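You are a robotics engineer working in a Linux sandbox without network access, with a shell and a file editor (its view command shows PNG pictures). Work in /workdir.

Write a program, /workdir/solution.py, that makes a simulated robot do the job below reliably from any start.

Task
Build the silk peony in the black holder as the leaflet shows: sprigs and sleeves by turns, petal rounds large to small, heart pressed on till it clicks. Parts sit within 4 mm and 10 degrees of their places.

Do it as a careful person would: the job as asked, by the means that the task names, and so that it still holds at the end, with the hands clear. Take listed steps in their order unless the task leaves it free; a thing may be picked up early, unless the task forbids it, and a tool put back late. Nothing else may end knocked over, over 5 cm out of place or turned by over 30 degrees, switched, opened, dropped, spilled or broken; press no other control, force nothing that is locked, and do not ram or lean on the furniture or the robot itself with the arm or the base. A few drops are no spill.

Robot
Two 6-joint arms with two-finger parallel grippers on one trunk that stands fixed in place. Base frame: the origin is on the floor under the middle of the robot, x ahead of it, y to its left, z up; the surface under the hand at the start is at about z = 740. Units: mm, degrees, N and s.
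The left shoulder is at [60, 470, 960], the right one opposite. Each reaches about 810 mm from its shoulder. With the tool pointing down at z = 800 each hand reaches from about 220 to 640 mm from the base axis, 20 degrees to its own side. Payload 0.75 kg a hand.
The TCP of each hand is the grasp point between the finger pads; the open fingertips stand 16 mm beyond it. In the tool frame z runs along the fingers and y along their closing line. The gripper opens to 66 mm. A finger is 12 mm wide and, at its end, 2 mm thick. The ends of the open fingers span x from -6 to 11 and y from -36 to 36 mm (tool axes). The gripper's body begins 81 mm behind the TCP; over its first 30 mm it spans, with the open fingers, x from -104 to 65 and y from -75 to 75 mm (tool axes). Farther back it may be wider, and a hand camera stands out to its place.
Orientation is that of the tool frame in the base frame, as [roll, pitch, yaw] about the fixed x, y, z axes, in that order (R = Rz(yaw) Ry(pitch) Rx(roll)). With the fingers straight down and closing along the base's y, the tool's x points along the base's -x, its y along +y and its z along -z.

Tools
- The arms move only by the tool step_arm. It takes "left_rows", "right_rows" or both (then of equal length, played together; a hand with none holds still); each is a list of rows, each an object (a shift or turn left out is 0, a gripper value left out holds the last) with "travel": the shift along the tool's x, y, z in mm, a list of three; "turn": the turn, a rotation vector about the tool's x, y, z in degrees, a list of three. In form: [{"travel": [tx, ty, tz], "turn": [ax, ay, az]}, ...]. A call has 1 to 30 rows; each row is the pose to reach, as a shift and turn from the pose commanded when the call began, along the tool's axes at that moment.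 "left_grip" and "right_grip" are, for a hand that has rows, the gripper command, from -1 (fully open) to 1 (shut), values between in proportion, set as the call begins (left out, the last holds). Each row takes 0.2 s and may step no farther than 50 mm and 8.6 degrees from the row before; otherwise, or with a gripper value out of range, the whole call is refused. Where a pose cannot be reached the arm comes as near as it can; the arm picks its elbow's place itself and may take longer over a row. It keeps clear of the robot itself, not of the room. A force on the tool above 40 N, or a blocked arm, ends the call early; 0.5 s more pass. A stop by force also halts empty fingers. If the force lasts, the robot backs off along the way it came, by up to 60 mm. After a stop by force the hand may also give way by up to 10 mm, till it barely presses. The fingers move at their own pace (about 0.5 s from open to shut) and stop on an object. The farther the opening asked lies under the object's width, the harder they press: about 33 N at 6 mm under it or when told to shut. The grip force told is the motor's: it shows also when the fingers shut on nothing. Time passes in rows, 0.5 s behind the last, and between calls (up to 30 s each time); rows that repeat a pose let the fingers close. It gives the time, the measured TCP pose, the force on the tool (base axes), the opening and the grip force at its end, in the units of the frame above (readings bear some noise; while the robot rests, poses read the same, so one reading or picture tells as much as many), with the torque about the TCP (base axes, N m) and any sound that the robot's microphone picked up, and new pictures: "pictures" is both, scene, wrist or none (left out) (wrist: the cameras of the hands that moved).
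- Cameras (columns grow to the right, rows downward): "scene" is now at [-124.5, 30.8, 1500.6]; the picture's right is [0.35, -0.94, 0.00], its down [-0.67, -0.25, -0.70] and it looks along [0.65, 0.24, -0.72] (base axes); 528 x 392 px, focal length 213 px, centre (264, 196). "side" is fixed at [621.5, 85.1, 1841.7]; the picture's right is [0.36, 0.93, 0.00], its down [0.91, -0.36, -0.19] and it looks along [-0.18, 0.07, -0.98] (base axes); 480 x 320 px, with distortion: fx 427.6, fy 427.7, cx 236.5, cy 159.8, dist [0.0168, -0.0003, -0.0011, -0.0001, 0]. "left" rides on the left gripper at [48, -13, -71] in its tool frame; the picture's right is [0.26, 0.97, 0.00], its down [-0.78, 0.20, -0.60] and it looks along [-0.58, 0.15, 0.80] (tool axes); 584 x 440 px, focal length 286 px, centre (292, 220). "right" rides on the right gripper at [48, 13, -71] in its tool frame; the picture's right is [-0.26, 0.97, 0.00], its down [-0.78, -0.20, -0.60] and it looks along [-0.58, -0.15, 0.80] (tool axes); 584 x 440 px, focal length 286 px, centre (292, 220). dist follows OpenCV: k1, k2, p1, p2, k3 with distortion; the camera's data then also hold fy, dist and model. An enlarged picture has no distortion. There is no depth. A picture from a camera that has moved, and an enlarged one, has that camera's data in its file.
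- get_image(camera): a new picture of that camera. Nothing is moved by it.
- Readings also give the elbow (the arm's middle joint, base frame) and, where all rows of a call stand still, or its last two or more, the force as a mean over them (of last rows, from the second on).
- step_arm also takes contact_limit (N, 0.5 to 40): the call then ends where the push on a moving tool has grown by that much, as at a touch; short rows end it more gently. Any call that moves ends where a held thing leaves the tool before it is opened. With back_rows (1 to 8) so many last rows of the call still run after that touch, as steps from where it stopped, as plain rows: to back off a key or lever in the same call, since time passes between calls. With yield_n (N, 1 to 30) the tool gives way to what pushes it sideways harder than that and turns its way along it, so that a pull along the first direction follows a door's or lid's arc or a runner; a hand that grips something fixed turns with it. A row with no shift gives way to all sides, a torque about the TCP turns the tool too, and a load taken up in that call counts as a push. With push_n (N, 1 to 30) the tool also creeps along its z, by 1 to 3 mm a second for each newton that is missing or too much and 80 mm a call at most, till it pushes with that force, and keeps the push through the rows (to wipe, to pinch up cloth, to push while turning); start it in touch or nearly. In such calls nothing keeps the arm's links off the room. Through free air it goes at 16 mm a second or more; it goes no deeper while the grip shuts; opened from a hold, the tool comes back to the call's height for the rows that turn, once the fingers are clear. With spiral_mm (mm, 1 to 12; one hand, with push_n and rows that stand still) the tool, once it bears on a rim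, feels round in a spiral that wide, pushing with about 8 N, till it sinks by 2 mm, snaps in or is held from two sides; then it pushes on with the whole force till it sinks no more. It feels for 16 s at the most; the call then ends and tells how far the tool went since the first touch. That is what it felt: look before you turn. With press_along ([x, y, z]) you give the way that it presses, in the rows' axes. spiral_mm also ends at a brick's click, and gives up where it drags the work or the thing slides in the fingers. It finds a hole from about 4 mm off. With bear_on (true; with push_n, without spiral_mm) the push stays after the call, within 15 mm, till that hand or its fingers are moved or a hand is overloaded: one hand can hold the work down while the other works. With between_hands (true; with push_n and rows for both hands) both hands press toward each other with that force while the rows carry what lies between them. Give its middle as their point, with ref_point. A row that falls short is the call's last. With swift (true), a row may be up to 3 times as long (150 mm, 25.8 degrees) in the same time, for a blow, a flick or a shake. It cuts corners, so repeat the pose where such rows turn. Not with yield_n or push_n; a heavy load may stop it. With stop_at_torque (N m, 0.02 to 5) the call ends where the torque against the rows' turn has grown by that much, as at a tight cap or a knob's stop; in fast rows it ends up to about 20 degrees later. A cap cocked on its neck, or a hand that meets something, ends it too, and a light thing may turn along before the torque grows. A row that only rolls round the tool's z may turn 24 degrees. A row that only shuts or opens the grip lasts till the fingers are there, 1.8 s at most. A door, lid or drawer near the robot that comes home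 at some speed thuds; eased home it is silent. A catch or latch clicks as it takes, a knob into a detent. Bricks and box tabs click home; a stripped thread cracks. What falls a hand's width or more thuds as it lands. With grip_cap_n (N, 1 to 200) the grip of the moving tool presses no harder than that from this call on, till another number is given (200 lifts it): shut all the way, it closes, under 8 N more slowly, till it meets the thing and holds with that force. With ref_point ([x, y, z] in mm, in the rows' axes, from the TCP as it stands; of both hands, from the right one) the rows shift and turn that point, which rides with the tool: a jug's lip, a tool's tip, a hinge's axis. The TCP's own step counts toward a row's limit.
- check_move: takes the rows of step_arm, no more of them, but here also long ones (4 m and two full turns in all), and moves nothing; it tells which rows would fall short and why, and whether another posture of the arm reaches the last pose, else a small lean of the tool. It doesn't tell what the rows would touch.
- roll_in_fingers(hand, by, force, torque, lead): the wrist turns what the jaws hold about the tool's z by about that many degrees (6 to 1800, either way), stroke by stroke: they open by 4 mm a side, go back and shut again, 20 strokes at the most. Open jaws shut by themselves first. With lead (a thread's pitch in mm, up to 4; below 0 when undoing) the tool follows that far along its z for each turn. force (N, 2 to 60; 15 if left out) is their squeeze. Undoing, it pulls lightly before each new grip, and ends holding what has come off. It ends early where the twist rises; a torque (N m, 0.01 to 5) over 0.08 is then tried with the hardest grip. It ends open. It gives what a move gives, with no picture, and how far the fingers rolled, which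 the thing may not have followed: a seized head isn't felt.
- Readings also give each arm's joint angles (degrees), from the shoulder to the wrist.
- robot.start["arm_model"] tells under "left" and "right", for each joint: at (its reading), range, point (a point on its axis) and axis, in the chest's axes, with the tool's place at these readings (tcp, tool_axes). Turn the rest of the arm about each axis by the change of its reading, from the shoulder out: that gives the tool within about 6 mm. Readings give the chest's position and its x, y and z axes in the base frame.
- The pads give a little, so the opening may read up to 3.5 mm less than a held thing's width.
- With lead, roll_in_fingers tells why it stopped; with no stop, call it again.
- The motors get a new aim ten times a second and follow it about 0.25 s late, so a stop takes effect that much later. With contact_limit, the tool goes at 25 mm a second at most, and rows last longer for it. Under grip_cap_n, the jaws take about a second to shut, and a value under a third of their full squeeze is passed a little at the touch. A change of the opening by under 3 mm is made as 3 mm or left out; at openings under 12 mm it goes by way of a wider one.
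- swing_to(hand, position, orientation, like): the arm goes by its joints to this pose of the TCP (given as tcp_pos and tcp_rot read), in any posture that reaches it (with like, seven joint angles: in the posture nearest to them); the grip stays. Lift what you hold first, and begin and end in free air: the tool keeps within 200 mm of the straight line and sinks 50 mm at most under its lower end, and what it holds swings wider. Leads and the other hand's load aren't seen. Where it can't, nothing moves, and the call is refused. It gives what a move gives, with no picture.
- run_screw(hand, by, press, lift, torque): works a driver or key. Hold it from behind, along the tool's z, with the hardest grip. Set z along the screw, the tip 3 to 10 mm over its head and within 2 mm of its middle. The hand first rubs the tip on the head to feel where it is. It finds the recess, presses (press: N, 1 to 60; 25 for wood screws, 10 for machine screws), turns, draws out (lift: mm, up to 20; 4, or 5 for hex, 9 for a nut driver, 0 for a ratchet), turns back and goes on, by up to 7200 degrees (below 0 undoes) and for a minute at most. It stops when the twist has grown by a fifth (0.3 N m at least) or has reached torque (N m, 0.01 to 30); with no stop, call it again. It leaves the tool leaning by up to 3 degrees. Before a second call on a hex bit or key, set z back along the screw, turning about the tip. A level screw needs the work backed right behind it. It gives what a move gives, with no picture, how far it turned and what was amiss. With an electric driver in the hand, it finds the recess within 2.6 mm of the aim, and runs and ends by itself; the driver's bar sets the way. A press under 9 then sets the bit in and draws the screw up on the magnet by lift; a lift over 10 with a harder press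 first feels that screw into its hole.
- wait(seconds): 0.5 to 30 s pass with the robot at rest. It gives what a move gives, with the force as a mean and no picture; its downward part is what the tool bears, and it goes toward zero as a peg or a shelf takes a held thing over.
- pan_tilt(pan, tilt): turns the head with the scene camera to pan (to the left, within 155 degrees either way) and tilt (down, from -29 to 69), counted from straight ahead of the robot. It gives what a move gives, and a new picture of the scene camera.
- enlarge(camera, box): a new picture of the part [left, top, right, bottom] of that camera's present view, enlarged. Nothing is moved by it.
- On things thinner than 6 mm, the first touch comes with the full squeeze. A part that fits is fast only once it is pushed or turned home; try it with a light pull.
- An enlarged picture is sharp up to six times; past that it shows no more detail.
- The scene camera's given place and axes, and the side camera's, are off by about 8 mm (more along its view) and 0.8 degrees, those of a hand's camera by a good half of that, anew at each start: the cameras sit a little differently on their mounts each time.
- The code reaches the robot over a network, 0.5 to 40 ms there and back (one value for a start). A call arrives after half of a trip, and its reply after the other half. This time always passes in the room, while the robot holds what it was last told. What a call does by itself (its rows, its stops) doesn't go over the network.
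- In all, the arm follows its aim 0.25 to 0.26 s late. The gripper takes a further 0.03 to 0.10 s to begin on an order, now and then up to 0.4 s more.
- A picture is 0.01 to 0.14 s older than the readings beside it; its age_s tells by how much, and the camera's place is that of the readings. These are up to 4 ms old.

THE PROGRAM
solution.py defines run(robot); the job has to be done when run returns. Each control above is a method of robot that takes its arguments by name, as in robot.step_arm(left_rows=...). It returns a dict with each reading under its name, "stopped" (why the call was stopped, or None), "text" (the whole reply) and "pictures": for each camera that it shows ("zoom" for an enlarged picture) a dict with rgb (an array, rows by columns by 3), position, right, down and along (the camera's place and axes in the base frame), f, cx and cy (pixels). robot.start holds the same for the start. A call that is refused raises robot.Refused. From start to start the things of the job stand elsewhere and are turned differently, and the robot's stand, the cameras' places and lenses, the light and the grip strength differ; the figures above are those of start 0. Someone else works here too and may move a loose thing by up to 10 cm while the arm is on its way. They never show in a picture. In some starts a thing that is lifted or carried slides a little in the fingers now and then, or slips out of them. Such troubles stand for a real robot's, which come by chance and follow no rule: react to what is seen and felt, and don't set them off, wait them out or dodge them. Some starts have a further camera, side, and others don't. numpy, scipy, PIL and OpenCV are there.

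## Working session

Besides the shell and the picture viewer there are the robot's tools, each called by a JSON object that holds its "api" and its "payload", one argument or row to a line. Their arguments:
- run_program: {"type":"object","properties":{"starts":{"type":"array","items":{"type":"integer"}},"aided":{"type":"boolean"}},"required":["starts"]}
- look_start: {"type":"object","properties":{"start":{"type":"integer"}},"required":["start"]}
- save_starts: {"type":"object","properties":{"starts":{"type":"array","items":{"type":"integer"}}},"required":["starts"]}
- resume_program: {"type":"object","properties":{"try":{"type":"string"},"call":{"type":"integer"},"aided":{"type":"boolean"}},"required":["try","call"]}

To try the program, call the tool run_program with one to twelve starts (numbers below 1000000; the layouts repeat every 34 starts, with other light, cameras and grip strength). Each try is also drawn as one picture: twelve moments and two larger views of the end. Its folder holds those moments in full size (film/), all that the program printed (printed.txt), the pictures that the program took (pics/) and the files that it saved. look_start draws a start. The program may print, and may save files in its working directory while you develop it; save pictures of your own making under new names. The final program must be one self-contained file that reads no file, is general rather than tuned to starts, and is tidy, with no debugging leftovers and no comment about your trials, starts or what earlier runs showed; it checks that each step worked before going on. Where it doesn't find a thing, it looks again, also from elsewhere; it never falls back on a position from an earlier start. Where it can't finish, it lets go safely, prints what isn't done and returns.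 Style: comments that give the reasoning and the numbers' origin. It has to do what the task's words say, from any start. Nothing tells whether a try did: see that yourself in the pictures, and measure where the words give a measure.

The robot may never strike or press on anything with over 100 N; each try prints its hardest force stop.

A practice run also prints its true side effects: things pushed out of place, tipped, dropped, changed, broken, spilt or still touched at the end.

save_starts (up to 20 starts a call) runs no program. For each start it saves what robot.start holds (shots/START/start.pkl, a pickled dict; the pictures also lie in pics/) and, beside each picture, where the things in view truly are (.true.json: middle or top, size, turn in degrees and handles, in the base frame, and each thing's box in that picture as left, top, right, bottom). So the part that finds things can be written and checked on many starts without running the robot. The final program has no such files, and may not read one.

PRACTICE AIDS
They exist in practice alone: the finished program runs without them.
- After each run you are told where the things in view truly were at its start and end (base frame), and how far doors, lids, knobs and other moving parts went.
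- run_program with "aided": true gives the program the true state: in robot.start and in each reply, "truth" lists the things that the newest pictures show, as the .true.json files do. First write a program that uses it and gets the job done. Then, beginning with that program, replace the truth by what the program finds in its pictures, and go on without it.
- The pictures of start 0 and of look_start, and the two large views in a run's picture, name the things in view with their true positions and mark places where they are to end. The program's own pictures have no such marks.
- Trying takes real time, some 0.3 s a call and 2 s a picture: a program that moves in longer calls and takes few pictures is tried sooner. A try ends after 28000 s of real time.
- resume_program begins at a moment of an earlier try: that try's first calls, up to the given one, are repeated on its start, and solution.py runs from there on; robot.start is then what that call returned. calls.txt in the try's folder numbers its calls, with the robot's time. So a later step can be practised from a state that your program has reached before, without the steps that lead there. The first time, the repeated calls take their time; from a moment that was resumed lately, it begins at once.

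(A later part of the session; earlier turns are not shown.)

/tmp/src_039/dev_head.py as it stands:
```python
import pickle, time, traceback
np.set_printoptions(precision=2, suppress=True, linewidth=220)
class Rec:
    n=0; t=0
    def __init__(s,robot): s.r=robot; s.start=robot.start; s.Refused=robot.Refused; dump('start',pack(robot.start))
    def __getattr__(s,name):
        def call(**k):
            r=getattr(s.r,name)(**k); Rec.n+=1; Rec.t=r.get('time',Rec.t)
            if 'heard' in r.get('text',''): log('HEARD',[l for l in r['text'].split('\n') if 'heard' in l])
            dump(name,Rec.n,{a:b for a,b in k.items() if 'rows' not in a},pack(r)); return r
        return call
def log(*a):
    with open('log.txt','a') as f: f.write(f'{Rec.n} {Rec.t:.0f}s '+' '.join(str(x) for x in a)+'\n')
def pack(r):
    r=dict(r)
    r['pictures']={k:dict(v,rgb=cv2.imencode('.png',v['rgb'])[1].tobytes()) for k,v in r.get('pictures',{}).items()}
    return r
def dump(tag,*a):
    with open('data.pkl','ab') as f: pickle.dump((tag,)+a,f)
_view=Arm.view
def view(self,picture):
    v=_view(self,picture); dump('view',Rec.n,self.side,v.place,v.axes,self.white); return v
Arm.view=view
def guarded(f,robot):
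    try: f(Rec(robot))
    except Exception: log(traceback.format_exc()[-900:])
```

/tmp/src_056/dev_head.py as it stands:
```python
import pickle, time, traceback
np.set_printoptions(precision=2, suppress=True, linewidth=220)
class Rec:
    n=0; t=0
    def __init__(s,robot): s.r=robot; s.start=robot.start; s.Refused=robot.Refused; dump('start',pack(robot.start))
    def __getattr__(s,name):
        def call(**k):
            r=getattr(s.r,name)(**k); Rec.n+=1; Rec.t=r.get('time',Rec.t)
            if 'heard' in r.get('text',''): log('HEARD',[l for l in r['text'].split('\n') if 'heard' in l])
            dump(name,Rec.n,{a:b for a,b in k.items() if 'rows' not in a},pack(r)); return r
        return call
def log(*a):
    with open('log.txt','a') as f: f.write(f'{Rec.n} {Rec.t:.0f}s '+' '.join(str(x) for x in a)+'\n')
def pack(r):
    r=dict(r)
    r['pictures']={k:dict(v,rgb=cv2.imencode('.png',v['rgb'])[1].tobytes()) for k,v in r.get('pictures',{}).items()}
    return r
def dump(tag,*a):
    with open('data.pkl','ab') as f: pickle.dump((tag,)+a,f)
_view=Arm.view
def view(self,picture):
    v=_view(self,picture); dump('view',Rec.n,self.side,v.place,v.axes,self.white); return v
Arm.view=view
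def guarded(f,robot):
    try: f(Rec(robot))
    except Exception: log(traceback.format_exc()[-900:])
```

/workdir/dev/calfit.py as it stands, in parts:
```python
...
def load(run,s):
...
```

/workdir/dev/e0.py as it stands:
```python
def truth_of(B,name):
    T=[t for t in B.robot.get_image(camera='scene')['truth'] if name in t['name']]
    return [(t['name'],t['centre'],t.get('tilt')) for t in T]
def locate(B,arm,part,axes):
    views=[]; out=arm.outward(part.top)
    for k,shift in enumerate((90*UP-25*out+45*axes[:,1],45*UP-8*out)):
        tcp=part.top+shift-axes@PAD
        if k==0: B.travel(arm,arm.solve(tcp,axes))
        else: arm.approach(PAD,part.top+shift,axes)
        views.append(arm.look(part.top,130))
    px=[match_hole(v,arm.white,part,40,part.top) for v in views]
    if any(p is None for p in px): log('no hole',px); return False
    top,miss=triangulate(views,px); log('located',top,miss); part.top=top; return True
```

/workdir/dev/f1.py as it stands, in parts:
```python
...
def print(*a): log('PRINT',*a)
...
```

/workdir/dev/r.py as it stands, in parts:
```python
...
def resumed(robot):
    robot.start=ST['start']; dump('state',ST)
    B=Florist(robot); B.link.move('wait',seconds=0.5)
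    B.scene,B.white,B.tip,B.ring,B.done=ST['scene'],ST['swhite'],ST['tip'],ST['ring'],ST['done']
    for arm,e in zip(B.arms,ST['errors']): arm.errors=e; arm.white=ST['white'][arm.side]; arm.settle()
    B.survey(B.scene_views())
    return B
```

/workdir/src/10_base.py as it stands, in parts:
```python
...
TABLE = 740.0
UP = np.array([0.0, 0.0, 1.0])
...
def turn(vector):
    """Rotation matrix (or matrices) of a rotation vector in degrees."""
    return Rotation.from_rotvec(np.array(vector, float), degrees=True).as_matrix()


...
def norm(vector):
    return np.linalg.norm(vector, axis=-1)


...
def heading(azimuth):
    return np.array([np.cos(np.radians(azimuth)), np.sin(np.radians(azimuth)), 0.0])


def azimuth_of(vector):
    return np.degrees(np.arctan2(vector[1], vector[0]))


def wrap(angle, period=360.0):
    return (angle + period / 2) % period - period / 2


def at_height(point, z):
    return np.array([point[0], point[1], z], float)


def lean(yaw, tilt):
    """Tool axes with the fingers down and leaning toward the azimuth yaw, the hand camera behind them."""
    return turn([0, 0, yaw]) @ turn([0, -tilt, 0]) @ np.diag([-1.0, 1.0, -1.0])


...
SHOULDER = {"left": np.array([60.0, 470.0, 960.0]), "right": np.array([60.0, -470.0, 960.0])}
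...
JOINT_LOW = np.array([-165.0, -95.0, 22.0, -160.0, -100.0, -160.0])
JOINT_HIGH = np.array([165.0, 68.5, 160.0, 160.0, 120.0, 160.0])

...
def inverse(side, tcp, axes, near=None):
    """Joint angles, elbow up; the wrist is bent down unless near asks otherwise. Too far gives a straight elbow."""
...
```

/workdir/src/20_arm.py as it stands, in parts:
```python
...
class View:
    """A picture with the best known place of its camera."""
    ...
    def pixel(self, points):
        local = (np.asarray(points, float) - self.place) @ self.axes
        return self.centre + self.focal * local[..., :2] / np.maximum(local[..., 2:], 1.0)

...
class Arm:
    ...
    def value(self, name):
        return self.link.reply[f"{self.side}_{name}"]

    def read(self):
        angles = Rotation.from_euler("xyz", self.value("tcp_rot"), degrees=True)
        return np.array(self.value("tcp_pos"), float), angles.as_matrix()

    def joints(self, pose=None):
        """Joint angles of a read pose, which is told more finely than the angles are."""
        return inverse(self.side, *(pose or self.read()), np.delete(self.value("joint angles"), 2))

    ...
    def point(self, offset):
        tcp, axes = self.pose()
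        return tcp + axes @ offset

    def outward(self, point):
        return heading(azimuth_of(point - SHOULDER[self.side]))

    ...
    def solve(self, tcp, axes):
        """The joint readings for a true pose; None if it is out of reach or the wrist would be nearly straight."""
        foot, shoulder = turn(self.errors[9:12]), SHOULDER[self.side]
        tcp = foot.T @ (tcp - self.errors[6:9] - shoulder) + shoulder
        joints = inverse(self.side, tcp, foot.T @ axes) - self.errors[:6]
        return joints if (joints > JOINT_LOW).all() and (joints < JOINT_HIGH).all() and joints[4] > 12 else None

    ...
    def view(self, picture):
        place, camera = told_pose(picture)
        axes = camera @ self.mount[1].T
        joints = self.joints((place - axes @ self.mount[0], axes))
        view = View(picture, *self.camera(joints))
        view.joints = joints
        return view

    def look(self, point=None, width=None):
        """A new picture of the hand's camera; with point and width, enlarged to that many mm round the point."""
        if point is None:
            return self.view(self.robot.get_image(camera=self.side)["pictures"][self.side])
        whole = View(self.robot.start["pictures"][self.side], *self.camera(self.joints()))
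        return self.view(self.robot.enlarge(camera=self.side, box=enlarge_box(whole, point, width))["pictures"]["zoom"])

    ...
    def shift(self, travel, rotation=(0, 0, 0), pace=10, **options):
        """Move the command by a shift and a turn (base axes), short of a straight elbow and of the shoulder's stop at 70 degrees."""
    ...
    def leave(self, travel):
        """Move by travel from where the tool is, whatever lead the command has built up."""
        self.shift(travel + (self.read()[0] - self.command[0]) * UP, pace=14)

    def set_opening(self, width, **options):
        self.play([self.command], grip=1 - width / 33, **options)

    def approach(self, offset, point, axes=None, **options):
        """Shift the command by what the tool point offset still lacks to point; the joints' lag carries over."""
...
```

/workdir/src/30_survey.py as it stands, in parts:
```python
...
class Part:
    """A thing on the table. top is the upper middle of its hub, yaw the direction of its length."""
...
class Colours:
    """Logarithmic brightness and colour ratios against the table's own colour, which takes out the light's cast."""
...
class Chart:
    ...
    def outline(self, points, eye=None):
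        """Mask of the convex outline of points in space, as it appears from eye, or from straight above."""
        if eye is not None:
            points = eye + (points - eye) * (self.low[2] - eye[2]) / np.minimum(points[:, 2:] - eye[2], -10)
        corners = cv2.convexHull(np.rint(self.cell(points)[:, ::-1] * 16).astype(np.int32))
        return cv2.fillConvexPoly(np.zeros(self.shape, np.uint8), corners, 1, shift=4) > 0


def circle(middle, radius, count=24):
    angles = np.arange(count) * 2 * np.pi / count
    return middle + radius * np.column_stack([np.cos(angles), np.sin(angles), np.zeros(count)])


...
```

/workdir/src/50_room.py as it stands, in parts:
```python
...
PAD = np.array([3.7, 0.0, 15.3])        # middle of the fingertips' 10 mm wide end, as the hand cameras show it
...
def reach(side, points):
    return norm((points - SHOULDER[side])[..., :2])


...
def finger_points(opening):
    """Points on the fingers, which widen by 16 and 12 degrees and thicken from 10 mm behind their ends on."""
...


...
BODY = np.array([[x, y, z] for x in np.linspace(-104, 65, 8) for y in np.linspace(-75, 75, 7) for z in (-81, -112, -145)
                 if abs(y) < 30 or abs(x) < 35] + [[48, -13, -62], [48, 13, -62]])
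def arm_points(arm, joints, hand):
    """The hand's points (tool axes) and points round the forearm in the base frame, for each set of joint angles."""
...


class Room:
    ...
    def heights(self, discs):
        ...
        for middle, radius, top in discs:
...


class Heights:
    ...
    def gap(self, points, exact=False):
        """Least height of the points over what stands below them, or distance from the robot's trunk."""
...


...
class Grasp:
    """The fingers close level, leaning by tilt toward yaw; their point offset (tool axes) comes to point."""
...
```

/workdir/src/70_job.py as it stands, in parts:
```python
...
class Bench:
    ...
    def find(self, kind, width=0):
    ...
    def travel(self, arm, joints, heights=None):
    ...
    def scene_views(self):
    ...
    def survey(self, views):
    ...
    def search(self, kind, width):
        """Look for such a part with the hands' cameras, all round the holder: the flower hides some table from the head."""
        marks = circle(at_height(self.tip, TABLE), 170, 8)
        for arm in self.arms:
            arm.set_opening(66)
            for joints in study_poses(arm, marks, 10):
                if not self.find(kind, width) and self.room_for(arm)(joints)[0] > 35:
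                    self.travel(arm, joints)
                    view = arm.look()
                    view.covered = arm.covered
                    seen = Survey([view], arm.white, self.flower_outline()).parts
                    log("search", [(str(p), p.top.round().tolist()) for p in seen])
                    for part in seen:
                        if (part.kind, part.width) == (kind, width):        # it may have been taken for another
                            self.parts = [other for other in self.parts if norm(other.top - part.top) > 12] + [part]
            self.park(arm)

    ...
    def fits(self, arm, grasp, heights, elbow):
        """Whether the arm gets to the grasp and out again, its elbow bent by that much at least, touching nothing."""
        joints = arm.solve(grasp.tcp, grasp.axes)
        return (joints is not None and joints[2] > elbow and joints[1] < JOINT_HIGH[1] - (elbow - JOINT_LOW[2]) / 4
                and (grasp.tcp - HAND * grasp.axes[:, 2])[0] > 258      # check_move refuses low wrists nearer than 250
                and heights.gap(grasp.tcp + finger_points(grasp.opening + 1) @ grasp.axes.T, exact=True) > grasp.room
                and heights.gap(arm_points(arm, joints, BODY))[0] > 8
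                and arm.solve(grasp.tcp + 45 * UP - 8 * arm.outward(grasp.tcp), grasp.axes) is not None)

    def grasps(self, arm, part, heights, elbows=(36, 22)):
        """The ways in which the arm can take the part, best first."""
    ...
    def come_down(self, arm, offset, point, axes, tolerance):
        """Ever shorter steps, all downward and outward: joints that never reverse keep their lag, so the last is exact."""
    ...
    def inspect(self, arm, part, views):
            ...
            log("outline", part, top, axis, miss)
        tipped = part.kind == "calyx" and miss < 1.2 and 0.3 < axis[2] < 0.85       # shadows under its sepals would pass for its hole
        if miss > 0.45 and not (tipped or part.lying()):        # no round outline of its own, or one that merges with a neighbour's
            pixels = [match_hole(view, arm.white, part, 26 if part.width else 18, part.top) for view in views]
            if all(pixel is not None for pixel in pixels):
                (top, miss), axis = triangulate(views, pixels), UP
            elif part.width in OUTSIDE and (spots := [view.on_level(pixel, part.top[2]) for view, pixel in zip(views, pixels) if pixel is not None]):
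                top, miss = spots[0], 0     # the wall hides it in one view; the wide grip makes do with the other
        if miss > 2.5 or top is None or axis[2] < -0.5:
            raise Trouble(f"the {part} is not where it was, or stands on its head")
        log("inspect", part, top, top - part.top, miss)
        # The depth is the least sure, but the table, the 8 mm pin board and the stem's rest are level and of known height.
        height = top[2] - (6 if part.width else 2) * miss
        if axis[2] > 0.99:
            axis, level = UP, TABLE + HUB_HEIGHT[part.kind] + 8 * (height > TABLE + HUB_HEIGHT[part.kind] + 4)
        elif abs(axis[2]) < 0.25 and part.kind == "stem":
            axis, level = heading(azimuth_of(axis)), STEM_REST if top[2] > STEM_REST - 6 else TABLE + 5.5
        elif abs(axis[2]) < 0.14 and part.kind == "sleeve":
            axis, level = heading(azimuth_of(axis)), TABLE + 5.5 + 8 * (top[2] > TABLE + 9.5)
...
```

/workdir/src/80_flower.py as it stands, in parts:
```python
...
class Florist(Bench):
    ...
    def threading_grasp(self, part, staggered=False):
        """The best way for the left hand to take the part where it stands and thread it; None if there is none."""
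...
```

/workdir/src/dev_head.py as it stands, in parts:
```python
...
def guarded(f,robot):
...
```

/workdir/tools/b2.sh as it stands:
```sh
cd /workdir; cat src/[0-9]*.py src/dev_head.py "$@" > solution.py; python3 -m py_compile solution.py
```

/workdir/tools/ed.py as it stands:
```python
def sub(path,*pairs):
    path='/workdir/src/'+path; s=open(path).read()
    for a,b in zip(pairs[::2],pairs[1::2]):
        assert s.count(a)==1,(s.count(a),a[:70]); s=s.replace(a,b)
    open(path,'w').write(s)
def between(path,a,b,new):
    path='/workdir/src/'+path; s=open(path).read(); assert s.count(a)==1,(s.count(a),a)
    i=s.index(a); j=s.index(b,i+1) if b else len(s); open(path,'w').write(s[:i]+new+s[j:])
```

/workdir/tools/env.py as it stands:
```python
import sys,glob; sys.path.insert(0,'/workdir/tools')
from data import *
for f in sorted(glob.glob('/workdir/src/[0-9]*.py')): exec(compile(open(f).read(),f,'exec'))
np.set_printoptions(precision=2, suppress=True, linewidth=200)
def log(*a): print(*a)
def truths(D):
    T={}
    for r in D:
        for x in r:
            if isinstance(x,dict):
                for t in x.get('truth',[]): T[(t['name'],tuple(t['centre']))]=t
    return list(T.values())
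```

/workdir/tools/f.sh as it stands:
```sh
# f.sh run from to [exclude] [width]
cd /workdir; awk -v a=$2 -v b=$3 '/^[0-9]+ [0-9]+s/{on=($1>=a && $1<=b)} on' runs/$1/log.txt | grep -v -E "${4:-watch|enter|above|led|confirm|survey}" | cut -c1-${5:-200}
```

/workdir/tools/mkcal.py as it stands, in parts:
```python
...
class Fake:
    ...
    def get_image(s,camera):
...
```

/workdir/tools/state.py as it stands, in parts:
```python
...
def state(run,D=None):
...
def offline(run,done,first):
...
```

```bash
cd /workdir; grep -E "TROUBLE|relocate|blocked|draw|gripped|inspect" runs/087_start299/log.txt | grep -E "84|TROUBLE" | cut -c1-170 | head -24; grep -B3 "left the tool" runs/087_start295/log.txt runs/087_start322/log.txt | grep -E "gripped" | cut -c1-150; grep -B8 "left the tool" runs/087_start322/log.txt | grep gripped | cut -c1-120
```

```text
286 451s inspect sleeve [343.82 301.97 760.77] [ 0.82 -1.03 -1.23] 0.07495183683099484
356 536s gripped sprig 13.9 84.0 18 [-0.31  0.   -0.95] [ 4.83  0.   18.81]
382 574s gripped sprig 13.0 84.0 10 [-0.17 -0.   -0.99] [ 3.44  0.   18.13]
447 667s inspect sleeve [316.4   16.81 759.91] [ 0.4   1.81 -2.09] 0.08458608583291713
577 847s gripped sleeve 9.8 67.66127589482494 18 [-0.33 -0.   -0.94] [ 7.56  0.   25.86]
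847 1203s inspect 98 mm petal round [511.41 396.34 746.97] [ 0.74  0.34 -0.52] 0.0794699294994258
858 1213s gripped 98 mm petal round 12.2 -9.324546000746375 18 [-0.33  0.   -0.95] [ 7.84  0.   18.44]
903 1274s TROUBLE the 84 mm petal round is not where it was, or stands on its head
924 1292s TROUBLE the 84 mm petal round is not where it was, or stands on its head
945 1311s TROUBLE the 84 mm petal round is not where it was, or stands on its head
966 1329s TROUBLE the 84 mm petal round is not where it was, or stands on its head
987 1347s TROUBLE the 84 mm petal round is not where it was, or stands on its head
1008 1366s TROUBLE the 84 mm petal round is not where it was, or stands on its head
1029 1384s TROUBLE the 84 mm petal round is not where it was, or stands on its head
1050 1403s TROUBLE the 84 mm petal round is not where it was, or stands on its head
1071 1421s TROUBLE the 84 mm petal round is not where it was, or stands on its head
1092 1439s TROUBLE the 84 mm petal round is not where it was, or stands on its head
1113 1458s TROUBLE the 84 mm petal round is not where it was, or stands on its head
1134 1476s TROUBLE the 84 mm petal round is not where it was, or stands on its head
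runs/087_start322/log.txt-625 891s gripped calyx 11.5 28.2253907365685 18 [-0.33 -0.   -0.95] [10.64 -0.   21.97]
625 891s gripped calyx 11.5 28.2253907365685 18 [-0.33 -0.   -0.95] [10.64 -0.   21.97]
```

```bash
cd /workdir && sh tools/f.sh 087_start299 890 925 'watch|enter|above|led|confirm' 420; grep survey runs/087_start299/log.txt | sed -n 3p | cut -c1-330; python3 tools/pics.py 087_start299 4 0.55 any 901,903,915-917,922,924
```

```text
895 1261s opened 21 21.1
896 1263s travel left [-13.28 -29.51 114.75   1.62  86.9    0.71] 1
899 1268s travel left [ 20.75  55.81  39.81  18.2   80.59 -69.73] 1
903 1274s TROUBLE the 84 mm petal round is not where it was, or stands on its head
906 1277s travel left [-13.28 -29.51 114.75   1.62  86.9    0.71] 1
919 1283s survey [('56 mm petal round', [594.0, 312.0, 748.0]), ('70 mm petal round', [525.0, 260.0, 748.0]), ('42 mm petal round', [517.0, -92.0, 748.0]), ('stamen', [678.0, -256.0, 747.0]), ('heart', [261.0, -264.0, 756.0]), ('84 mm petal round', [542.0, 170.0, 748.0]), ('holder', [414.0, 88.0, 780.0])] 2
920 1286s travel left [ 20.75  55.81  39.81  18.2   80.59 -69.73] 1
924 1292s TROUBLE the 84 mm petal round is not where it was, or stands on its head
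69 103s survey [('112 mm petal round', [420.0, 238.0, 748.0]), ('56 mm petal round', [387.0, -118.0, 748.0]), ('84 mm petal round', [540.0, 169.0, 748.0]), ('70 mm petal round', [551.0, -4.0, 748.0]), ('42 mm petal round', [517.0, -92.0, 748.0]), ('98 mm petal round', [510.0, 395.0, 748.0]), ('122 mm petal round', [661.0, 408.0,
7
```

View /workdir/view/a.png

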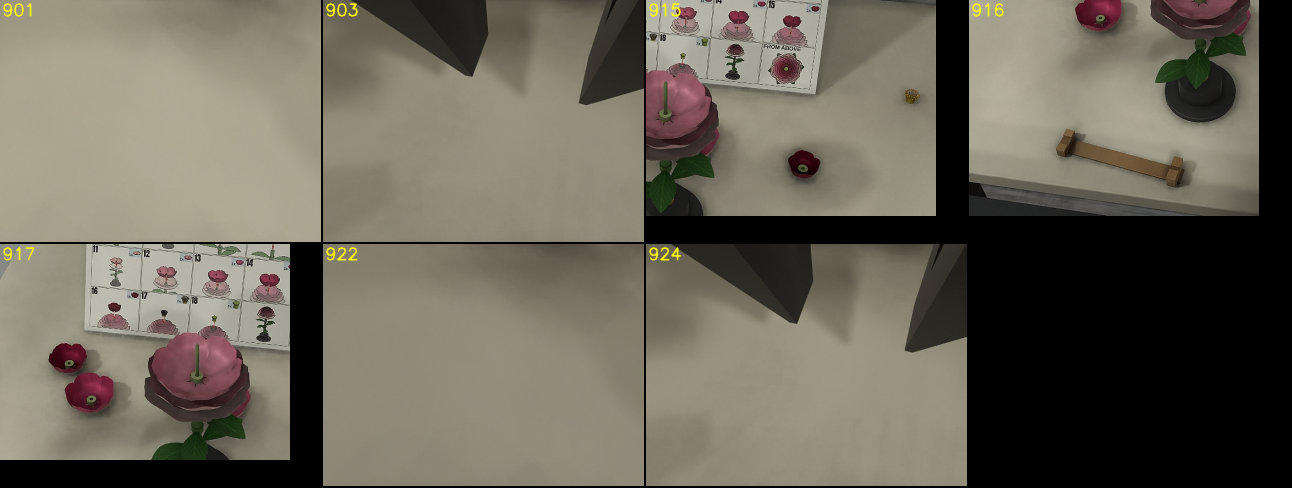

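```bash
cd /workdir && sed -n 1,40p src/40_calibrate.py | grep -A24 "def study_poses"; cat > /tmp/a299.py <<'E'
exec(open('/workdir/tools/state.py').read().split("if sys.argv[0]")[0])
def log(*a): pass
B,D=offline('087_start299',11,912)
p=Part('round',[540,73,747.5],width=84); B.parts+= [p,Part('holder',at_height(B.tip,780))]
B.survey([View(r[3]['pictures']['zoom'],*B.scene) for r in D if r[0]=='enlarge' and 912<=r[1]<920]); print(B.tip,[(str(p),p.top.round().tolist()) for p in B.parts])
for m in (0,-8,-16):
    B.margin=m; H=B.heights(p)
    print(m,[[(round(g.yaw),g.tilt) for g in itertools.islice(B.grasps(arm,p,H),4)] for arm in B.arms], B.threading_grasp(p) is not None)
B.margin=0; H=B.heights(p)
for arm in B.arms:
  rows=[]
  for yaw in range(-180,180,5):
    for tilt in (-25,-12,0,10,18,24,30,34):
        g=Grasp(p,yaw,tilt); j=arm.solve(g.tcp,g.axes)
        if j is None: continue
        f=H.gap(g.tcp + finger_points(g.opening + 1) @ g.axes.T, exact=True)
        P=arm_points(arm, j, BODY)[0]; b=H.gap(P); r=norm((P[P[:,2]<965]-B.tip)[:,:2]).min()
        rows.append((r,arm.side,yaw,tilt,j.round(),round(f,1),round(b,1),round(r)))
  for r in sorted(rows,key=lambda r:-r[0])[:6]: print(*r[1:])
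E
python3 /tmp/a299.py
```

```text
[413.36  87.63 986.  ] [('56 mm petal round', [594.0, 312.0, 747.0]), ('70 mm petal round', [525.0, 260.0, 747.0]), ('42 mm petal round', [517.0, -92.0, 747.0]), ('stamen', [678.0, -256.0, 747.0]), ('heart', [261.0, -264.0, 756.0]), ('84 mm petal round', [540.0, 73.0, 748.0]), ('holder', [413.0, 88.0, 780.0])]
0 [[], []] False
-8 [[], []] False
-16 [[], []] False
left 80 -25 [ 30.  67.  40.  26.  68. 105.] 2.0 -121.5 63
left -100 34 [ 29.  66.  45.  37.  64. -83.] 2.0 -115.0 60
left 85 -25 [ 31.  64.  45.  26.  63. 109.] 2.0 -121.5 58
left -100 30 [ 30.  66.  42.  32.  66. -79.] 2.0 -112.9 57
left -95 34 [ 29.  63.  50.  38.  59. -80.] 2.0 -127.5 56
left -100 24 [ 31.  68.  37.  25.  70. -72.] 2.0 -121.9 54
```

```bash
cd /workdir && grep -n -A22 "def study_poses" src/*.py | cut -d- -f3- | cut -c1-170; grep -E "122 mm|TROUBLE|down" runs/079_start281/log.txt | grep -v survey | awk '$1>640 && $1<1000' | cut -c1-170 | head -50
```

```text
src/40_calibrate.py:57:def study_poses(arm, marks, count):
    """Joint angles, as unlike each other as can be, that point the camera at the marks from well above the things."""
    found, sight = [], arm.mount[1] @ unit([0, -0.25, 1])
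    for mark, swing, tilt, cant, distance in itertools.product(marks, (-70, -35, 0, 35, 70), (-20, -5, 10), (-18, 0, 18), (210, 330)):
        axes = lean(azimuth_of(mark - SHOULDER[arm.side]) + swing, tilt) @ turn([cant, 0, 0])
        tcp = mark - axes @ (sight * distance + arm.mount[0])
        joints, hull = arm.solve(tcp, axes), tcp + np.r_[BODY, [PAD]] @ axes.T
        if (joints is not None and 30 < joints[2] < 140 and abs(joints[3]) < 70 and joints[4] > 25 and (axes @ sight)[2] < -0.8
                and hull[:, 0].max() < 570 and hull[:, 2].min() > TABLE + 85 and tcp[0] > 260):
            found.append(joints)
    found = np.array(found)
    scaled, chosen = found / found.std(0), [0]
    while len(chosen) < count:
        chosen.append(norm(scaled[:, None] - scaled[chosen]).min(1).argmax())
    rest, tour = list(found[chosen]), [arm.joints()]
    while rest:
        tour.append(rest.pop(norm(np.array(rest) - tour[-1]).argmin()))
    return tour[1:]


def table_colour(views):
    """Most of the middle of the table is bare."""
    drawn = [Chart((340, -250), (640, 450), TABLE, 8).draw([view]) for view in views]
663 907s down [-0.99 -1.17 -0.92] [ 0.86 -1.64 -0.3 ] [3.1 4.1 2.2 3.3 3.3 5.2 6.6 8.6 7.9 6.9]
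672 919s down [ 0.34  1.05 -0.35] [ 1.22 -1.09  0.21] [-2.7 -0.8  3.3  3.6  3.   4.8]
690 942s down [-2.13  1.8  -1.27] [-1.58 -0.98  0.09] [3.9 3.8 3.5 3.6 3.5 5.6 5.2 5.  8.9 6.1]
727 997s TROUBLE the 122 mm petal round cannot be reached
741 1001s TROUBLE the 122 mm petal round cannot be reached
755 1007s TROUBLE the 122 mm petal round cannot be reached
769 1013s TROUBLE the 122 mm petal round cannot be reached
783 1019s TROUBLE the 122 mm petal round cannot be reached
797 1025s TROUBLE the 122 mm petal round cannot be reached
811 1031s TROUBLE the 122 mm petal round cannot be reached
830 1049s inspect 122 mm petal round [797.95 517.09 745.3 ] [ 8.55  3.42 -2.2 ] 0.08462400497503816
836 1055s down [ 0.9  -0.79 -0.39] [ 0.02 -0.04 -0.02] [5.4 6.1 6.5 5.8 6.9 6.9]
837 1056s gripped 122 mm petal round 11.8 3.4264710740701614 55 [-0.82  0.   -0.57] [12.52 -0.   14.67]
848 1075s sight 122 mm petal round mouth [-0.47 -1.26  1.27] 0.19 end [ 2.87 -5.39  0.18] 0.18
883 1120s down [-0.79 -0.05 -0.71] [ 0.13  0.08 -0.21] [4.4 4.1 5.5 5.2 4.8 4.9 4.5]
928 1183s down [ 0.32  0.64 -0.77] [ 0.18 -0.05 -0.1 ] [4.2 5.4 4.7 5.5 5.1 3.5]
988 1258s down [-1.2  -0.01  0.35] [ 0.09 -0.44  0.01] [3.2 4.4 3.7 4.2 4.6 4.3 4.2 3.1 4.5]
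```

```bash
cd /workdir && cat > /tmp/a281.py <<'E'
exec(open('/workdir/tools/state.py').read().split("if sys.argv[0]")[0])
def log(*a): pass
D=load('079_start281'); first=[r[1] for r in D if r[0]=='enlarge' and r[2]['camera']=='scene' and r[1]>727]; print(first[:12])
B,D=offline('079_start281',8,first[2])
p=B.find('round',122)[0]; print(p.top, reach('left',p.top), B.left.errors[:12]); H=B.heights(p); arm=B.left; out=azimuth_of(arm.outward(p.top))
for dx in (0,9):
 p.top=p.top+[dx,0,0]
 for sw in (0,8,15,30):
  for tilt in (40,46,49,52,55,58,61,64):
    g=Grasp(p,out+sw,tilt); foot, shoulder = turn(arm.errors[9:12]), SHOULDER['left']
    j=inverse('left',foot.T @ (g.tcp - arm.errors[6:9] - shoulder) + shoulder, foot.T @ g.axes) - arm.errors[:6]
    if j[1]<70.5: print(dx,sw,tilt,j.round(1),round(H.gap(g.tcp + finger_points(g.opening + 1) @ g.axes.T, exact=True),1),round(H.gap(arm_points(arm, j, BODY))[0],1),B.fits(arm,g,H,22))
E
python3 /tmp/a281.py; grep -o "petal round middle \[7[0-9.]*, [0-9.]*" -h runs/*/printed.txt 2>/dev/null | sort | uniq -c | head -3
```

```text
[732, 733, 734, 735, 736, 737, 738, 739, 740, 741, 746, 747]
[791.39 514.67 747.5 ] 732.757058750131 [ 1.58 -0.02 -0.67 -1.4  -5.36 -1.97 -3.84  0.38 -0.38  0.2   0.37 -0.09]
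0 0 52 [-5.1 69.5 45.5  1.7 18.7  1.9] 2.0 17.1 False
0 0 55 [-5.1 68.9 48.7  1.8 13.1  1.8] 2.0 11.3 False
0 0 58 [-5.1 68.6 51.3  2.2  7.8  1.5] 1.9 5.4 False
0 0 61 [  -5.1   68.6   53.3  181.1    8.  -177.4] 1.9 -0.5 False
0 0 64 [  -5.1   68.9   54.9 -178.6   12.9 -177.8] 1.8 -6.4 False
0 8 52 [ -2.8  70.1  44.1 -27.8  21.9  36.7] 2.0 17.1 False
0 8 55 [ -2.7  69.5  47.4 -42.2  17.6  51.1] 2.0 11.3 False
0 8 58 [ -2.6  69.2  50.  -66.5  14.9  75.4] 1.9 5.4 False
0 8 61 [ -2.5  69.2  52.1 -97.7  14.7 106.6] 1.9 -0.5 False
0 8 64 [  -2.4   69.5   53.7 -122.    16.8  130.8] 1.8 -6.4 False
```

```bash
cd /workdir && python3 - <<'E'
exec(open('/workdir/tools/env.py').read())
for r in load('079_start281'):
    if r[0]=='step_arm' and 831<=r[1]<=837: print(r[1],r[3]['left_joint angles'],r[3]['left_wrist_force'])
E
grep -h -o "petal round middle \[[0-9., ]*747.0\]" runs/0[5-8]*/*.txt 2>/dev/null | head -2; python3 - <<'E'
import pickle,glob
exec(open('/workdir/tools/env.py').read())
out=[]
for f in glob.glob('/workdir/states/*.pkl'):
    parts,room,start=pickle.load(open(f,'rb')); out+=[(round(reach('left',p.top)),f[16:-4]) for p in parts if p.width==122]
print(sorted(out)[-8:])
E
```

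```text
831 [-5.0, 64.4, 0.0, 51.8, 3.6, 14.1, -0.1] [-20.1, -2.4, 5.4]
832 [-5.2, 66.1, 0.0, 50.9, 3.1, 13.7, 0.4] [-18.0, -2.0, 6.1]
833 [-5.2, 67.6, 0.0, 49.4, 3.1, 13.7, 0.4] [-17.5, -1.8, 6.5]
834 [-5.2, 68.7, 0.0, 47.9, 3.1, 13.9, 0.4] [-19.5, -3.2, 5.8]
835 [-5.2, 69.2, 0.0, 47.6, 3.1, 13.9, 0.4] [-18.5, -2.7, 6.9]
836 [-5.3, 69.4, 0.0, 47.5, 3.5, 13.7, -0.1] [-17.2, -3.7, 6.9]
837 [-5.4, 69.4, 0.0, 47.5, 3.9, 13.7, -0.7] [-17.5, -2.5, 6.2]
[(625, '0'), (640, '1'), (656, '5'), (665, '17'), (679, '14'), (693, '22'), (696, '28'), (700, '9')]
```

```bash
cd /workdir && python3 - <<'E'
exec(open('/workdir/tools/ed.py').read())
sub('10_base.py','[165.0, 68.5, 160.0','[165.0, 69.8, 160.0')
sub('70_job.py','''        return (joints is not None and joints[2] > elbow and joints[1] < JOINT_HIGH[1] - (elbow - JOINT_LOW[2]) / 4
''','''        shoulder = 68.5 - (elbow - JOINT_LOW[2]) / 4 + self.setbacks / 2        # it stops at 70; the last degree is a last resort
        return (joints is not None and joints[2] > elbow and joints[1] < shoulder
''','''        if miss > 2.5 or top is None or axis[2] < -0.5:
''','''        if miss > 2.5 or top is None or axis[2] < -0.5:
            self.parts.remove(part)
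''','''circle(at_height(self.tip, TABLE), 170, 8)''','''circle(at_height(self.tip, TABLE), 170 - 25 * (self.setbacks % 3), 7 + self.setbacks)''')
E
grep -n "JOINT_HIGH" src/*.py | cut -c1-120
python3 tools/state.py 079_start287 11; cat > dev/e1.py <<'E'
def notches(view,white,top):
    ring=circle(top,9,120); c=Colours(view.rgb,white); v=ndimage.map_coordinates(c.light,view.pixel(ring).T[::-1],order=1)
    z=-(v*np.exp(5j*np.arange(120)*2*np.pi/120)).mean(); return np.degrees(np.angle(z))/5,abs(z)
def scoop(B,arm,part,yaw,tilt,low=1.5,deep=10):
    R=part.width/2; way=heading(yaw); H=B.heights(part); foot=at_height(part.top,TABLE+low); o=arm.outward(part.top)
    for spin in (90,-90):
        g=Grasp(Part('round',foot),yaw,tilt); g.axes=g.axes@turn([0,0,spin]); g.opening=66
        off=PAD-[0,35.5*np.sign(g.axes[2,1]),0]; g.tcp=foot-(R+10)*way-g.axes@off
        log(spin,arm.solve(g.tcp,g.axes),B.fits(arm,g,H,22))
        if B.fits(arm,g,H,22): break
    else: return False
    arm.set_opening(66); B.travel(arm,arm.solve(g.tcp+50*UP-8*o,g.axes))
    B.come_down(arm,off,foot-(R+8)*way,g.axes,2.5); log('at',arm.point(off)-foot,arm.value('wrist_force')); arm.look()
    for s in range(-4,deep+9,4):
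        arm.approach(off,foot+(min(s,deep)-R)*way,pace=4); log('in',(arm.point(off)-foot)@np.array([way,np.cross(UP,way),UP]).T+[R,0,0],arm.value('wrist_force'))
    arm.look(); log([t for t in truth_of(B,'round') if t[2]>20])
    for th in range(10,111,10):
        arm.approach(off,foot+(R+deep-2*R*np.cos(np.radians(th))*0.95)*way+1.8*R*np.sin(np.radians(min(th,80)))*UP,g.axes,pace=10)
        log('arc',th,(arm.point(off)-foot)@np.array([way,np.cross(UP,way),UP]).T+[R,0,0],arm.value('wrist_force'),[t for t in truth_of(B,'round') if t[1][2]<850 and t[1][1]>200] if th%30==0 else '')
        if th%30==0: arm.look()
    arm.leave(60*UP-40*way); log('end',[t for t in truth_of(B,'round') if t[1][2]<850 and t[1][1]>200]); return True
def main(robot):
    B=resumed(robot); arm=B.left
    B.parts=[p for p in B.parts if p.width!=84]
    part=Part('round',[665,385.6,769],width=84); B.parts.append(part); B.survey(B.scene_views()); B.parts=[p for p in B.parts if p.width!=84]
    B.room.fixed[B.room.chart.outline(circle(part.top,90))]=TABLE
    out=azimuth_of(arm.outward(part.top)); axes=lean(out,25); arm.set_opening(30); locate(B,arm,part,axes)
    a,q=notches(arm.look(part.top,90),arm.white,part.top); log('slits',a,q); arm.look()
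    for yaw in sorted((wrap(a+180+72*k) for k in range(5)),key=lambda y:abs(abs(wrap(y-out))-60)):
        log('yaw',yaw)
        if any(scoop(B,arm,part,yaw,tilt) for tilt in (58,52)): break
def run(robot): guarded(main,robot)
E
sh tools/b2.sh dev/r.py dev/e0.py dev/e1.py
```

```text
src/10_base.py:71:JOINT_HIGH = np.array([165.0, 69.8, 160.0, 160.0, 120.0, 160.0])
src/20_arm.py:115:        return joints if (joints > JOINT_LOW).all() and (joints < JOINT_HIGH).all() and joints[4] > 12
src/50_room.py:126:        one = grow(trees[count % 2], np.clip(target, np.r_[JOINT_LOW[:4], 15, JOINT_LOW[5]], JOINT_HI
```

{"api": "resume_program", "payload": {
  "try": "079_start287",
  "call": 816,
  "aided": true
}}

```text
start 287: the program ran to its end; ended at 1203 s after 66 calls; force stops 0; side effects: none; picture: runs/088_start287/film.png
truly, at the start (base frame, mm): stem holder middle [537.0, 127.0, 760.0], turned 173.0 degrees; flower stem middle [297.0, 205.0, 757.0], turned -173.0 degrees; leaf sprig middle [388.0, -172.0, 746.0], turned -87.0 degrees; stem sleeve middle [297.0, -75.0, 759.0], turned 157.0 degrees; leaf sprig middle [460.0, -217.0, 746.0], turned -86.0 degrees; stem sleeve middle [309.0, -176.0, 759.0], turned -40.0 degrees; leaf sprig middle [577.0, -174.0, 746.0], turned 113.0 degrees; stem sleeve middle [342.0, -307.0, 751.0], turned 169.0 degrees; calyx middle [471.0, -101.0, 746.0], turned 29.0 degrees; petal round middle [610.0, 448.0, 747.0], turned -33.0 degrees; petal round middle [443.0, 299.0, 751.0], turned -85.0 degrees; petal round middle [417.0, 467.0, 754.0], turned -107.0 degrees; petal round middle [580.0, 288.0, 754.0], turned 91.0 degrees; petal round middle [569.0, -15.0, 753.0], turned 67.0 degrees; petal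 round middle [388.0, -26.0, 752.0], turned 58.0 degrees; petal round middle [379.0, 56.0, 750.0], turned -37.0 degrees
truly, at the end (base frame, mm): stem holder middle [537.0, 127.0, 760.0], turned 173.0 degrees; flower stem middle [537.0, 127.0, 868.0], turned -73.0 degrees; leaf sprig middle [537.0, 127.0, 818.0], turned -55.0 degrees; leaf sprig middle [536.0, 127.0, 849.0], turned -164.0 degrees; leaf sprig middle [537.0, 127.0, 879.0], turned 94.0 degrees; calyx middle [537.0, 128.0, 910.0], turned 35.0 degrees; petal round middle [536.0, 127.0, 923.0], turned -63.0 degrees; petal round middle [537.0, 127.0, 935.0], turned -84.0 degrees; petal round middle [537.0, 127.0, 945.0], turned -110.0 degrees; petal round middle [674.0, 395.0, 754.0], turned -112.0 degrees; petal round middle [569.0, -15.0, 753.0], turned 67.0 degrees; petal round middle [385.0, -26.0, 752.0], turned 58.0 degrees; petal round middle [370.0, 57.0, 750.0], turned -31.0 degrees; stamen ring middle [551.0, -283.0, 748.0], turned -97.0 degrees; iron handle middle [379.0, -496.0, 757.0], turned -90.0 degrees; iron handle middle [379.0, -551.0, 757.0], turned -90.0 degrees
```

```bash
cd /workdir && cut -c1-180 runs/088_start287/log.txt | grep -v -E "survey|travel" | tail -50
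```

```text
26 1168s located [664.7 385.5 769.8] 0.09353474428528034
27 1168s slits -3.9693052044541766 0.12776994390398336
28 1168s yaw 32.030694795545855
28 1168s 90 [ 25.24  50.2   87.17 -88.06  47.23  39.15] False
28 1168s -90 [  24.74   49.4    89.04  -89.48   46.88 -139.35] True
38 1186s down [-0.63  0.17 -0.47] [-0.33 -0.06  0.09] [5.  6.2 5.5 5.1 5.7 4.9 5.7]
38 1186s at [-41.76 -26.68   0.47] [-7.2, 2.9, 5.7]
40 1186s in [-6.13 -1.75  0.07] [-11.4, 3.2, 7.0]
41 1187s in [0.33 0.57 0.16] [-10.2, 3.8, 5.9]
42 1188s in [ 4.89 -0.04  0.1 ] [-10.5, 2.9, 6.2]
43 1189s in [7.25 0.05 0.03] [-11.2, 3.2, 5.8]
44 1190s in [10.73 -0.52 -0.15] [-11.1, 3.0, 6.4]
45 1190s in [11.06 -0.37 -0.14] [-7.0, 2.7, 5.7]
47 1190s [('petal round', [672.0, 394.0, 754.0], 180)]
48 1192s arc 10 [10.96 -0.55 -0.06] [-2.4, -1.3, -1.5] 
49 1193s arc 20 [18.66  4.61 14.61] [0.9, -1.4, -7.4] 
51 1194s arc 30 [24.79  1.39 38.78] [-0.8, -0.4, -6.5] [('petal round', [674.0, 395.0, 754.0], 180)]
53 1195s arc 40 [32.68 -1.51 49.06] [-1.6, 0.6, -5.6] 
54 1196s arc 50 [43.64  0.42 56.24] [-0.9, -1.0, -5.3] 
56 1197s arc 60 [55.05 -2.97 68.74] [-3.7, 1.2, -5.1] [('petal round', [674.0, 395.0, 754.0], 180)]
58 1198s arc 70 [68.03 -0.1  77.91] [-6.0, 0.6, -2.8] 
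59 1199s arc 80 [81.67 -3.43 89.31] [-13.2, 3.3, 2.1] 
61 1200s arc 90 [95.66  0.41 74.61] [-13.9, 4.4, 3.2] [('petal round', [674.0, 395.0, 754.0], 180)]
63 1201s arc 100 [106.42  -1.14  73.27] [-16.6, 4.1, 3.4] 
64 1202s arc 110 [121.37   0.69  75.43] [-13.3, 1.3, 3.8] 
66 1203s end [('petal round', [674.0, 395.0, 754.0], 180)]
```

```bash
cd /workdir && python3 tools/pics.py 088_start287 3 0.75 left 27,28,39,46,52 1.3
```

```text
5
```

View /workdir/view/a.png

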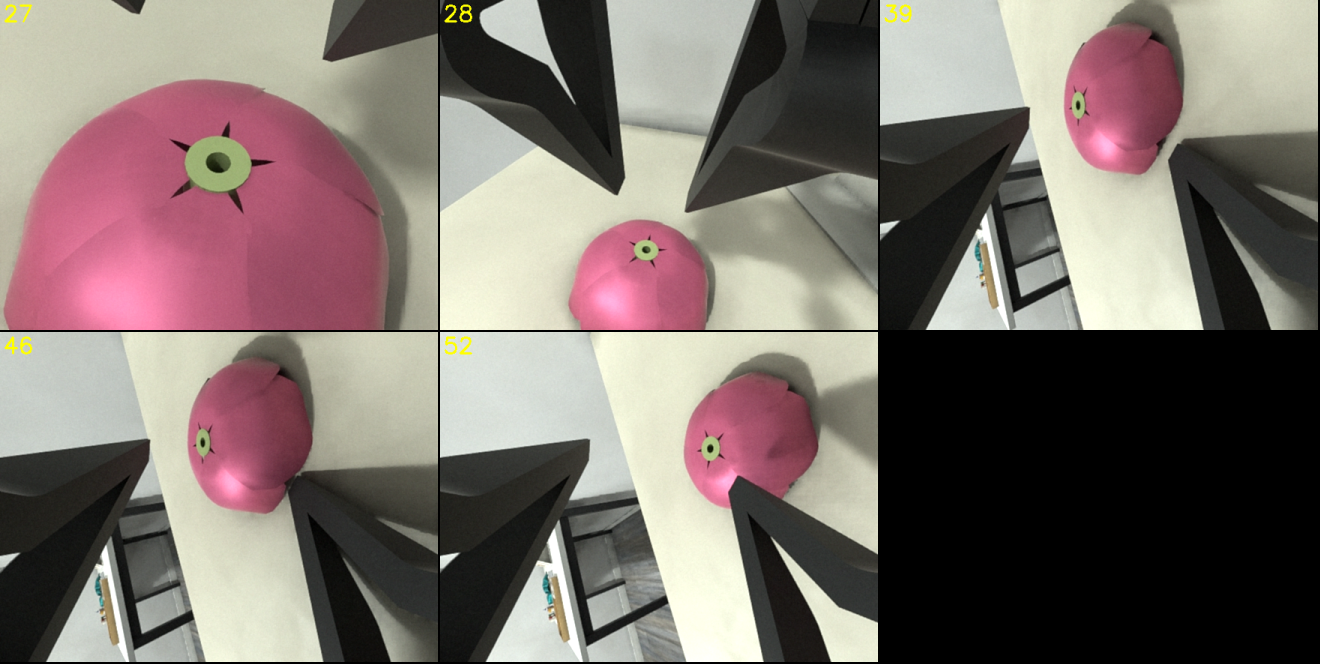

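```bash
cd /workdir && cat > dev/e1.py <<'E'
def dome(B):
    return [(np.array(t['centre']),t['yaw'],t['tilt']) for t in B.robot.get_image(camera='scene')['truth'] if 'round' in t['name'] and t['centre'][2]<850 and t['centre'][1]>200][0]
def main(robot):
    B=resumed(robot); arm=B.left; B.parts=[p for p in B.parts if p.width!=84]
    c0=dome(B)[0]; top=np.array([664.7,385.5,740]); B.room.fixed[B.room.chart.outline(circle(top,90))]=TABLE; R=42; o=arm.outward(top)
    axes0=None
    for k,(side,low) in enumerate(((0,-1),(6,-0.5),(-6,-0.5),(13,-0.5),(-13,-0.5),(0,5))):
        yaw=-40; way=heading(yaw); left=np.cross(UP,way); c,y0,_=dome(B); foot=top+(c-c0)*[1,1,0]+low*UP+side*left
        axes=lean(yaw,61)@turn([0,0,-90]); off=PAD-[0,35.5*np.sign(axes[2,1]),0]; r=np.sqrt(R*R-side*side)
        if k==0: arm.set_opening(66); B.travel(arm,arm.solve(foot-(r+10)*way-axes@off+50*UP-8*o,axes))
        else: arm.approach(off,foot-(r+14)*way+35*UP,axes)
        B.come_down(arm,off,foot-(r+8)*way,axes,2.5)
        for s in (-4,0,4,8,8): arm.approach(off,foot+(s-r)*way,pace=4)
        a=(arm.point(off)-foot)@np.array([way,left,UP]).T+[r,0,0]; f=arm.value('wrist_force'); arm.look(); c1,y1,t1=dome(B)
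        arm.shift(22*UP+3*way,pace=5); c2,y2,t2=dome(B); arm.look()
        log('probe',side,low,a,f,'moved',((c1-c)@way).round(1),y1-y0,t1,'lifted',(arm.point(off)-foot)[2].round(1),t2,c2-c1)
        arm.shift(-25*way+10*UP)
def run(robot): guarded(main,robot)
E
sh tools/b2.sh dev/r.py dev/e0.py dev/e1.py
```

```text
(no output)
```

{"api": "resume_program", "payload": {
  "try": "079_start287",
  "call": 816,
  "aided": true
}}

```text
start 287: the program ran to its end; ended at 1178 s after 34 calls; force stops 0; side effects: none; picture: runs/089_start287/film.png
truly, at the start (base frame, mm): stem holder middle [537.0, 127.0, 760.0], turned 173.0 degrees; flower stem middle [297.0, 205.0, 757.0], turned -173.0 degrees; leaf sprig middle [388.0, -172.0, 746.0], turned -87.0 degrees; stem sleeve middle [297.0, -75.0, 759.0], turned 157.0 degrees; leaf sprig middle [460.0, -217.0, 746.0], turned -86.0 degrees; stem sleeve middle [309.0, -176.0, 759.0], turned -40.0 degrees; leaf sprig middle [577.0, -174.0, 746.0], turned 113.0 degrees; stem sleeve middle [342.0, -307.0, 751.0], turned 169.0 degrees; calyx middle [471.0, -101.0, 746.0], turned 29.0 degrees; petal round middle [610.0, 448.0, 747.0], turned -33.0 degrees; petal round middle [443.0, 299.0, 751.0], turned -85.0 degrees; petal round middle [417.0, 467.0, 754.0], turned -107.0 degrees; petal round middle [580.0, 288.0, 754.0], turned 91.0 degrees; petal round middle [569.0, -15.0, 753.0], turned 67.0 degrees; petal round middle [388.0, -26.0, 752.0], turned 58.0 degrees; petal round middle [379.0, 56.0, 750.0], turned -37.0 degrees
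truly, at the end (base frame, mm):
```

```bash
cd /workdir && cut -c1-180 runs/089_start287/log.txt | grep -v -E "survey|travel" | tail -22
```

```text
27 1174s down [-2.    0.37 -2.17] [-0.4  -1.35 -0.06] [ 5.7  6.7  6.1  6.   6.   7.5  8.7 11.1  9.4 10.4]
34 1178s Traceback (most recent call last):
  File "solution.py", line 1768, in guarded
    try: f(Rec(robot))
         ~^^^^^^^^^^^^
  File "solution.py", line 1806, in main
    a=(arm.point(off)-foot)@np.array([way,left,UP]).T+[r,0,0]; f=arm.value('wrist_force'); arm.look(); c1,y1,t1=dome(B)
                                                                                                                ~~~~^^^
  File "solution.py", line 1794, in dome
    return [(np.array(t['centre']),t['yaw'],t['tilt']) for t in B.robot.get_image(camera='scene')['truth'] if 'round' in t['name'] and t['centre'][2]<850 and t['centre'][1]>200][0]
           ~~~~~~~~~~~~~~~~~~~~~~~~~~~~~~~~~~~~~~~~~~~~~~~~~~~~~~~~~~~~~~~~~~~~~~~~~~~~~~~~~~~~~~~~~~~~~~~~~~~~~~~~~~~~~~~~~~~~~~~~~~~~~~~~~~~~~~~~~~~~~~~~~~~~~~~~~~~~~~~~~~~~~~^^^
IndexError: list index out of range
```

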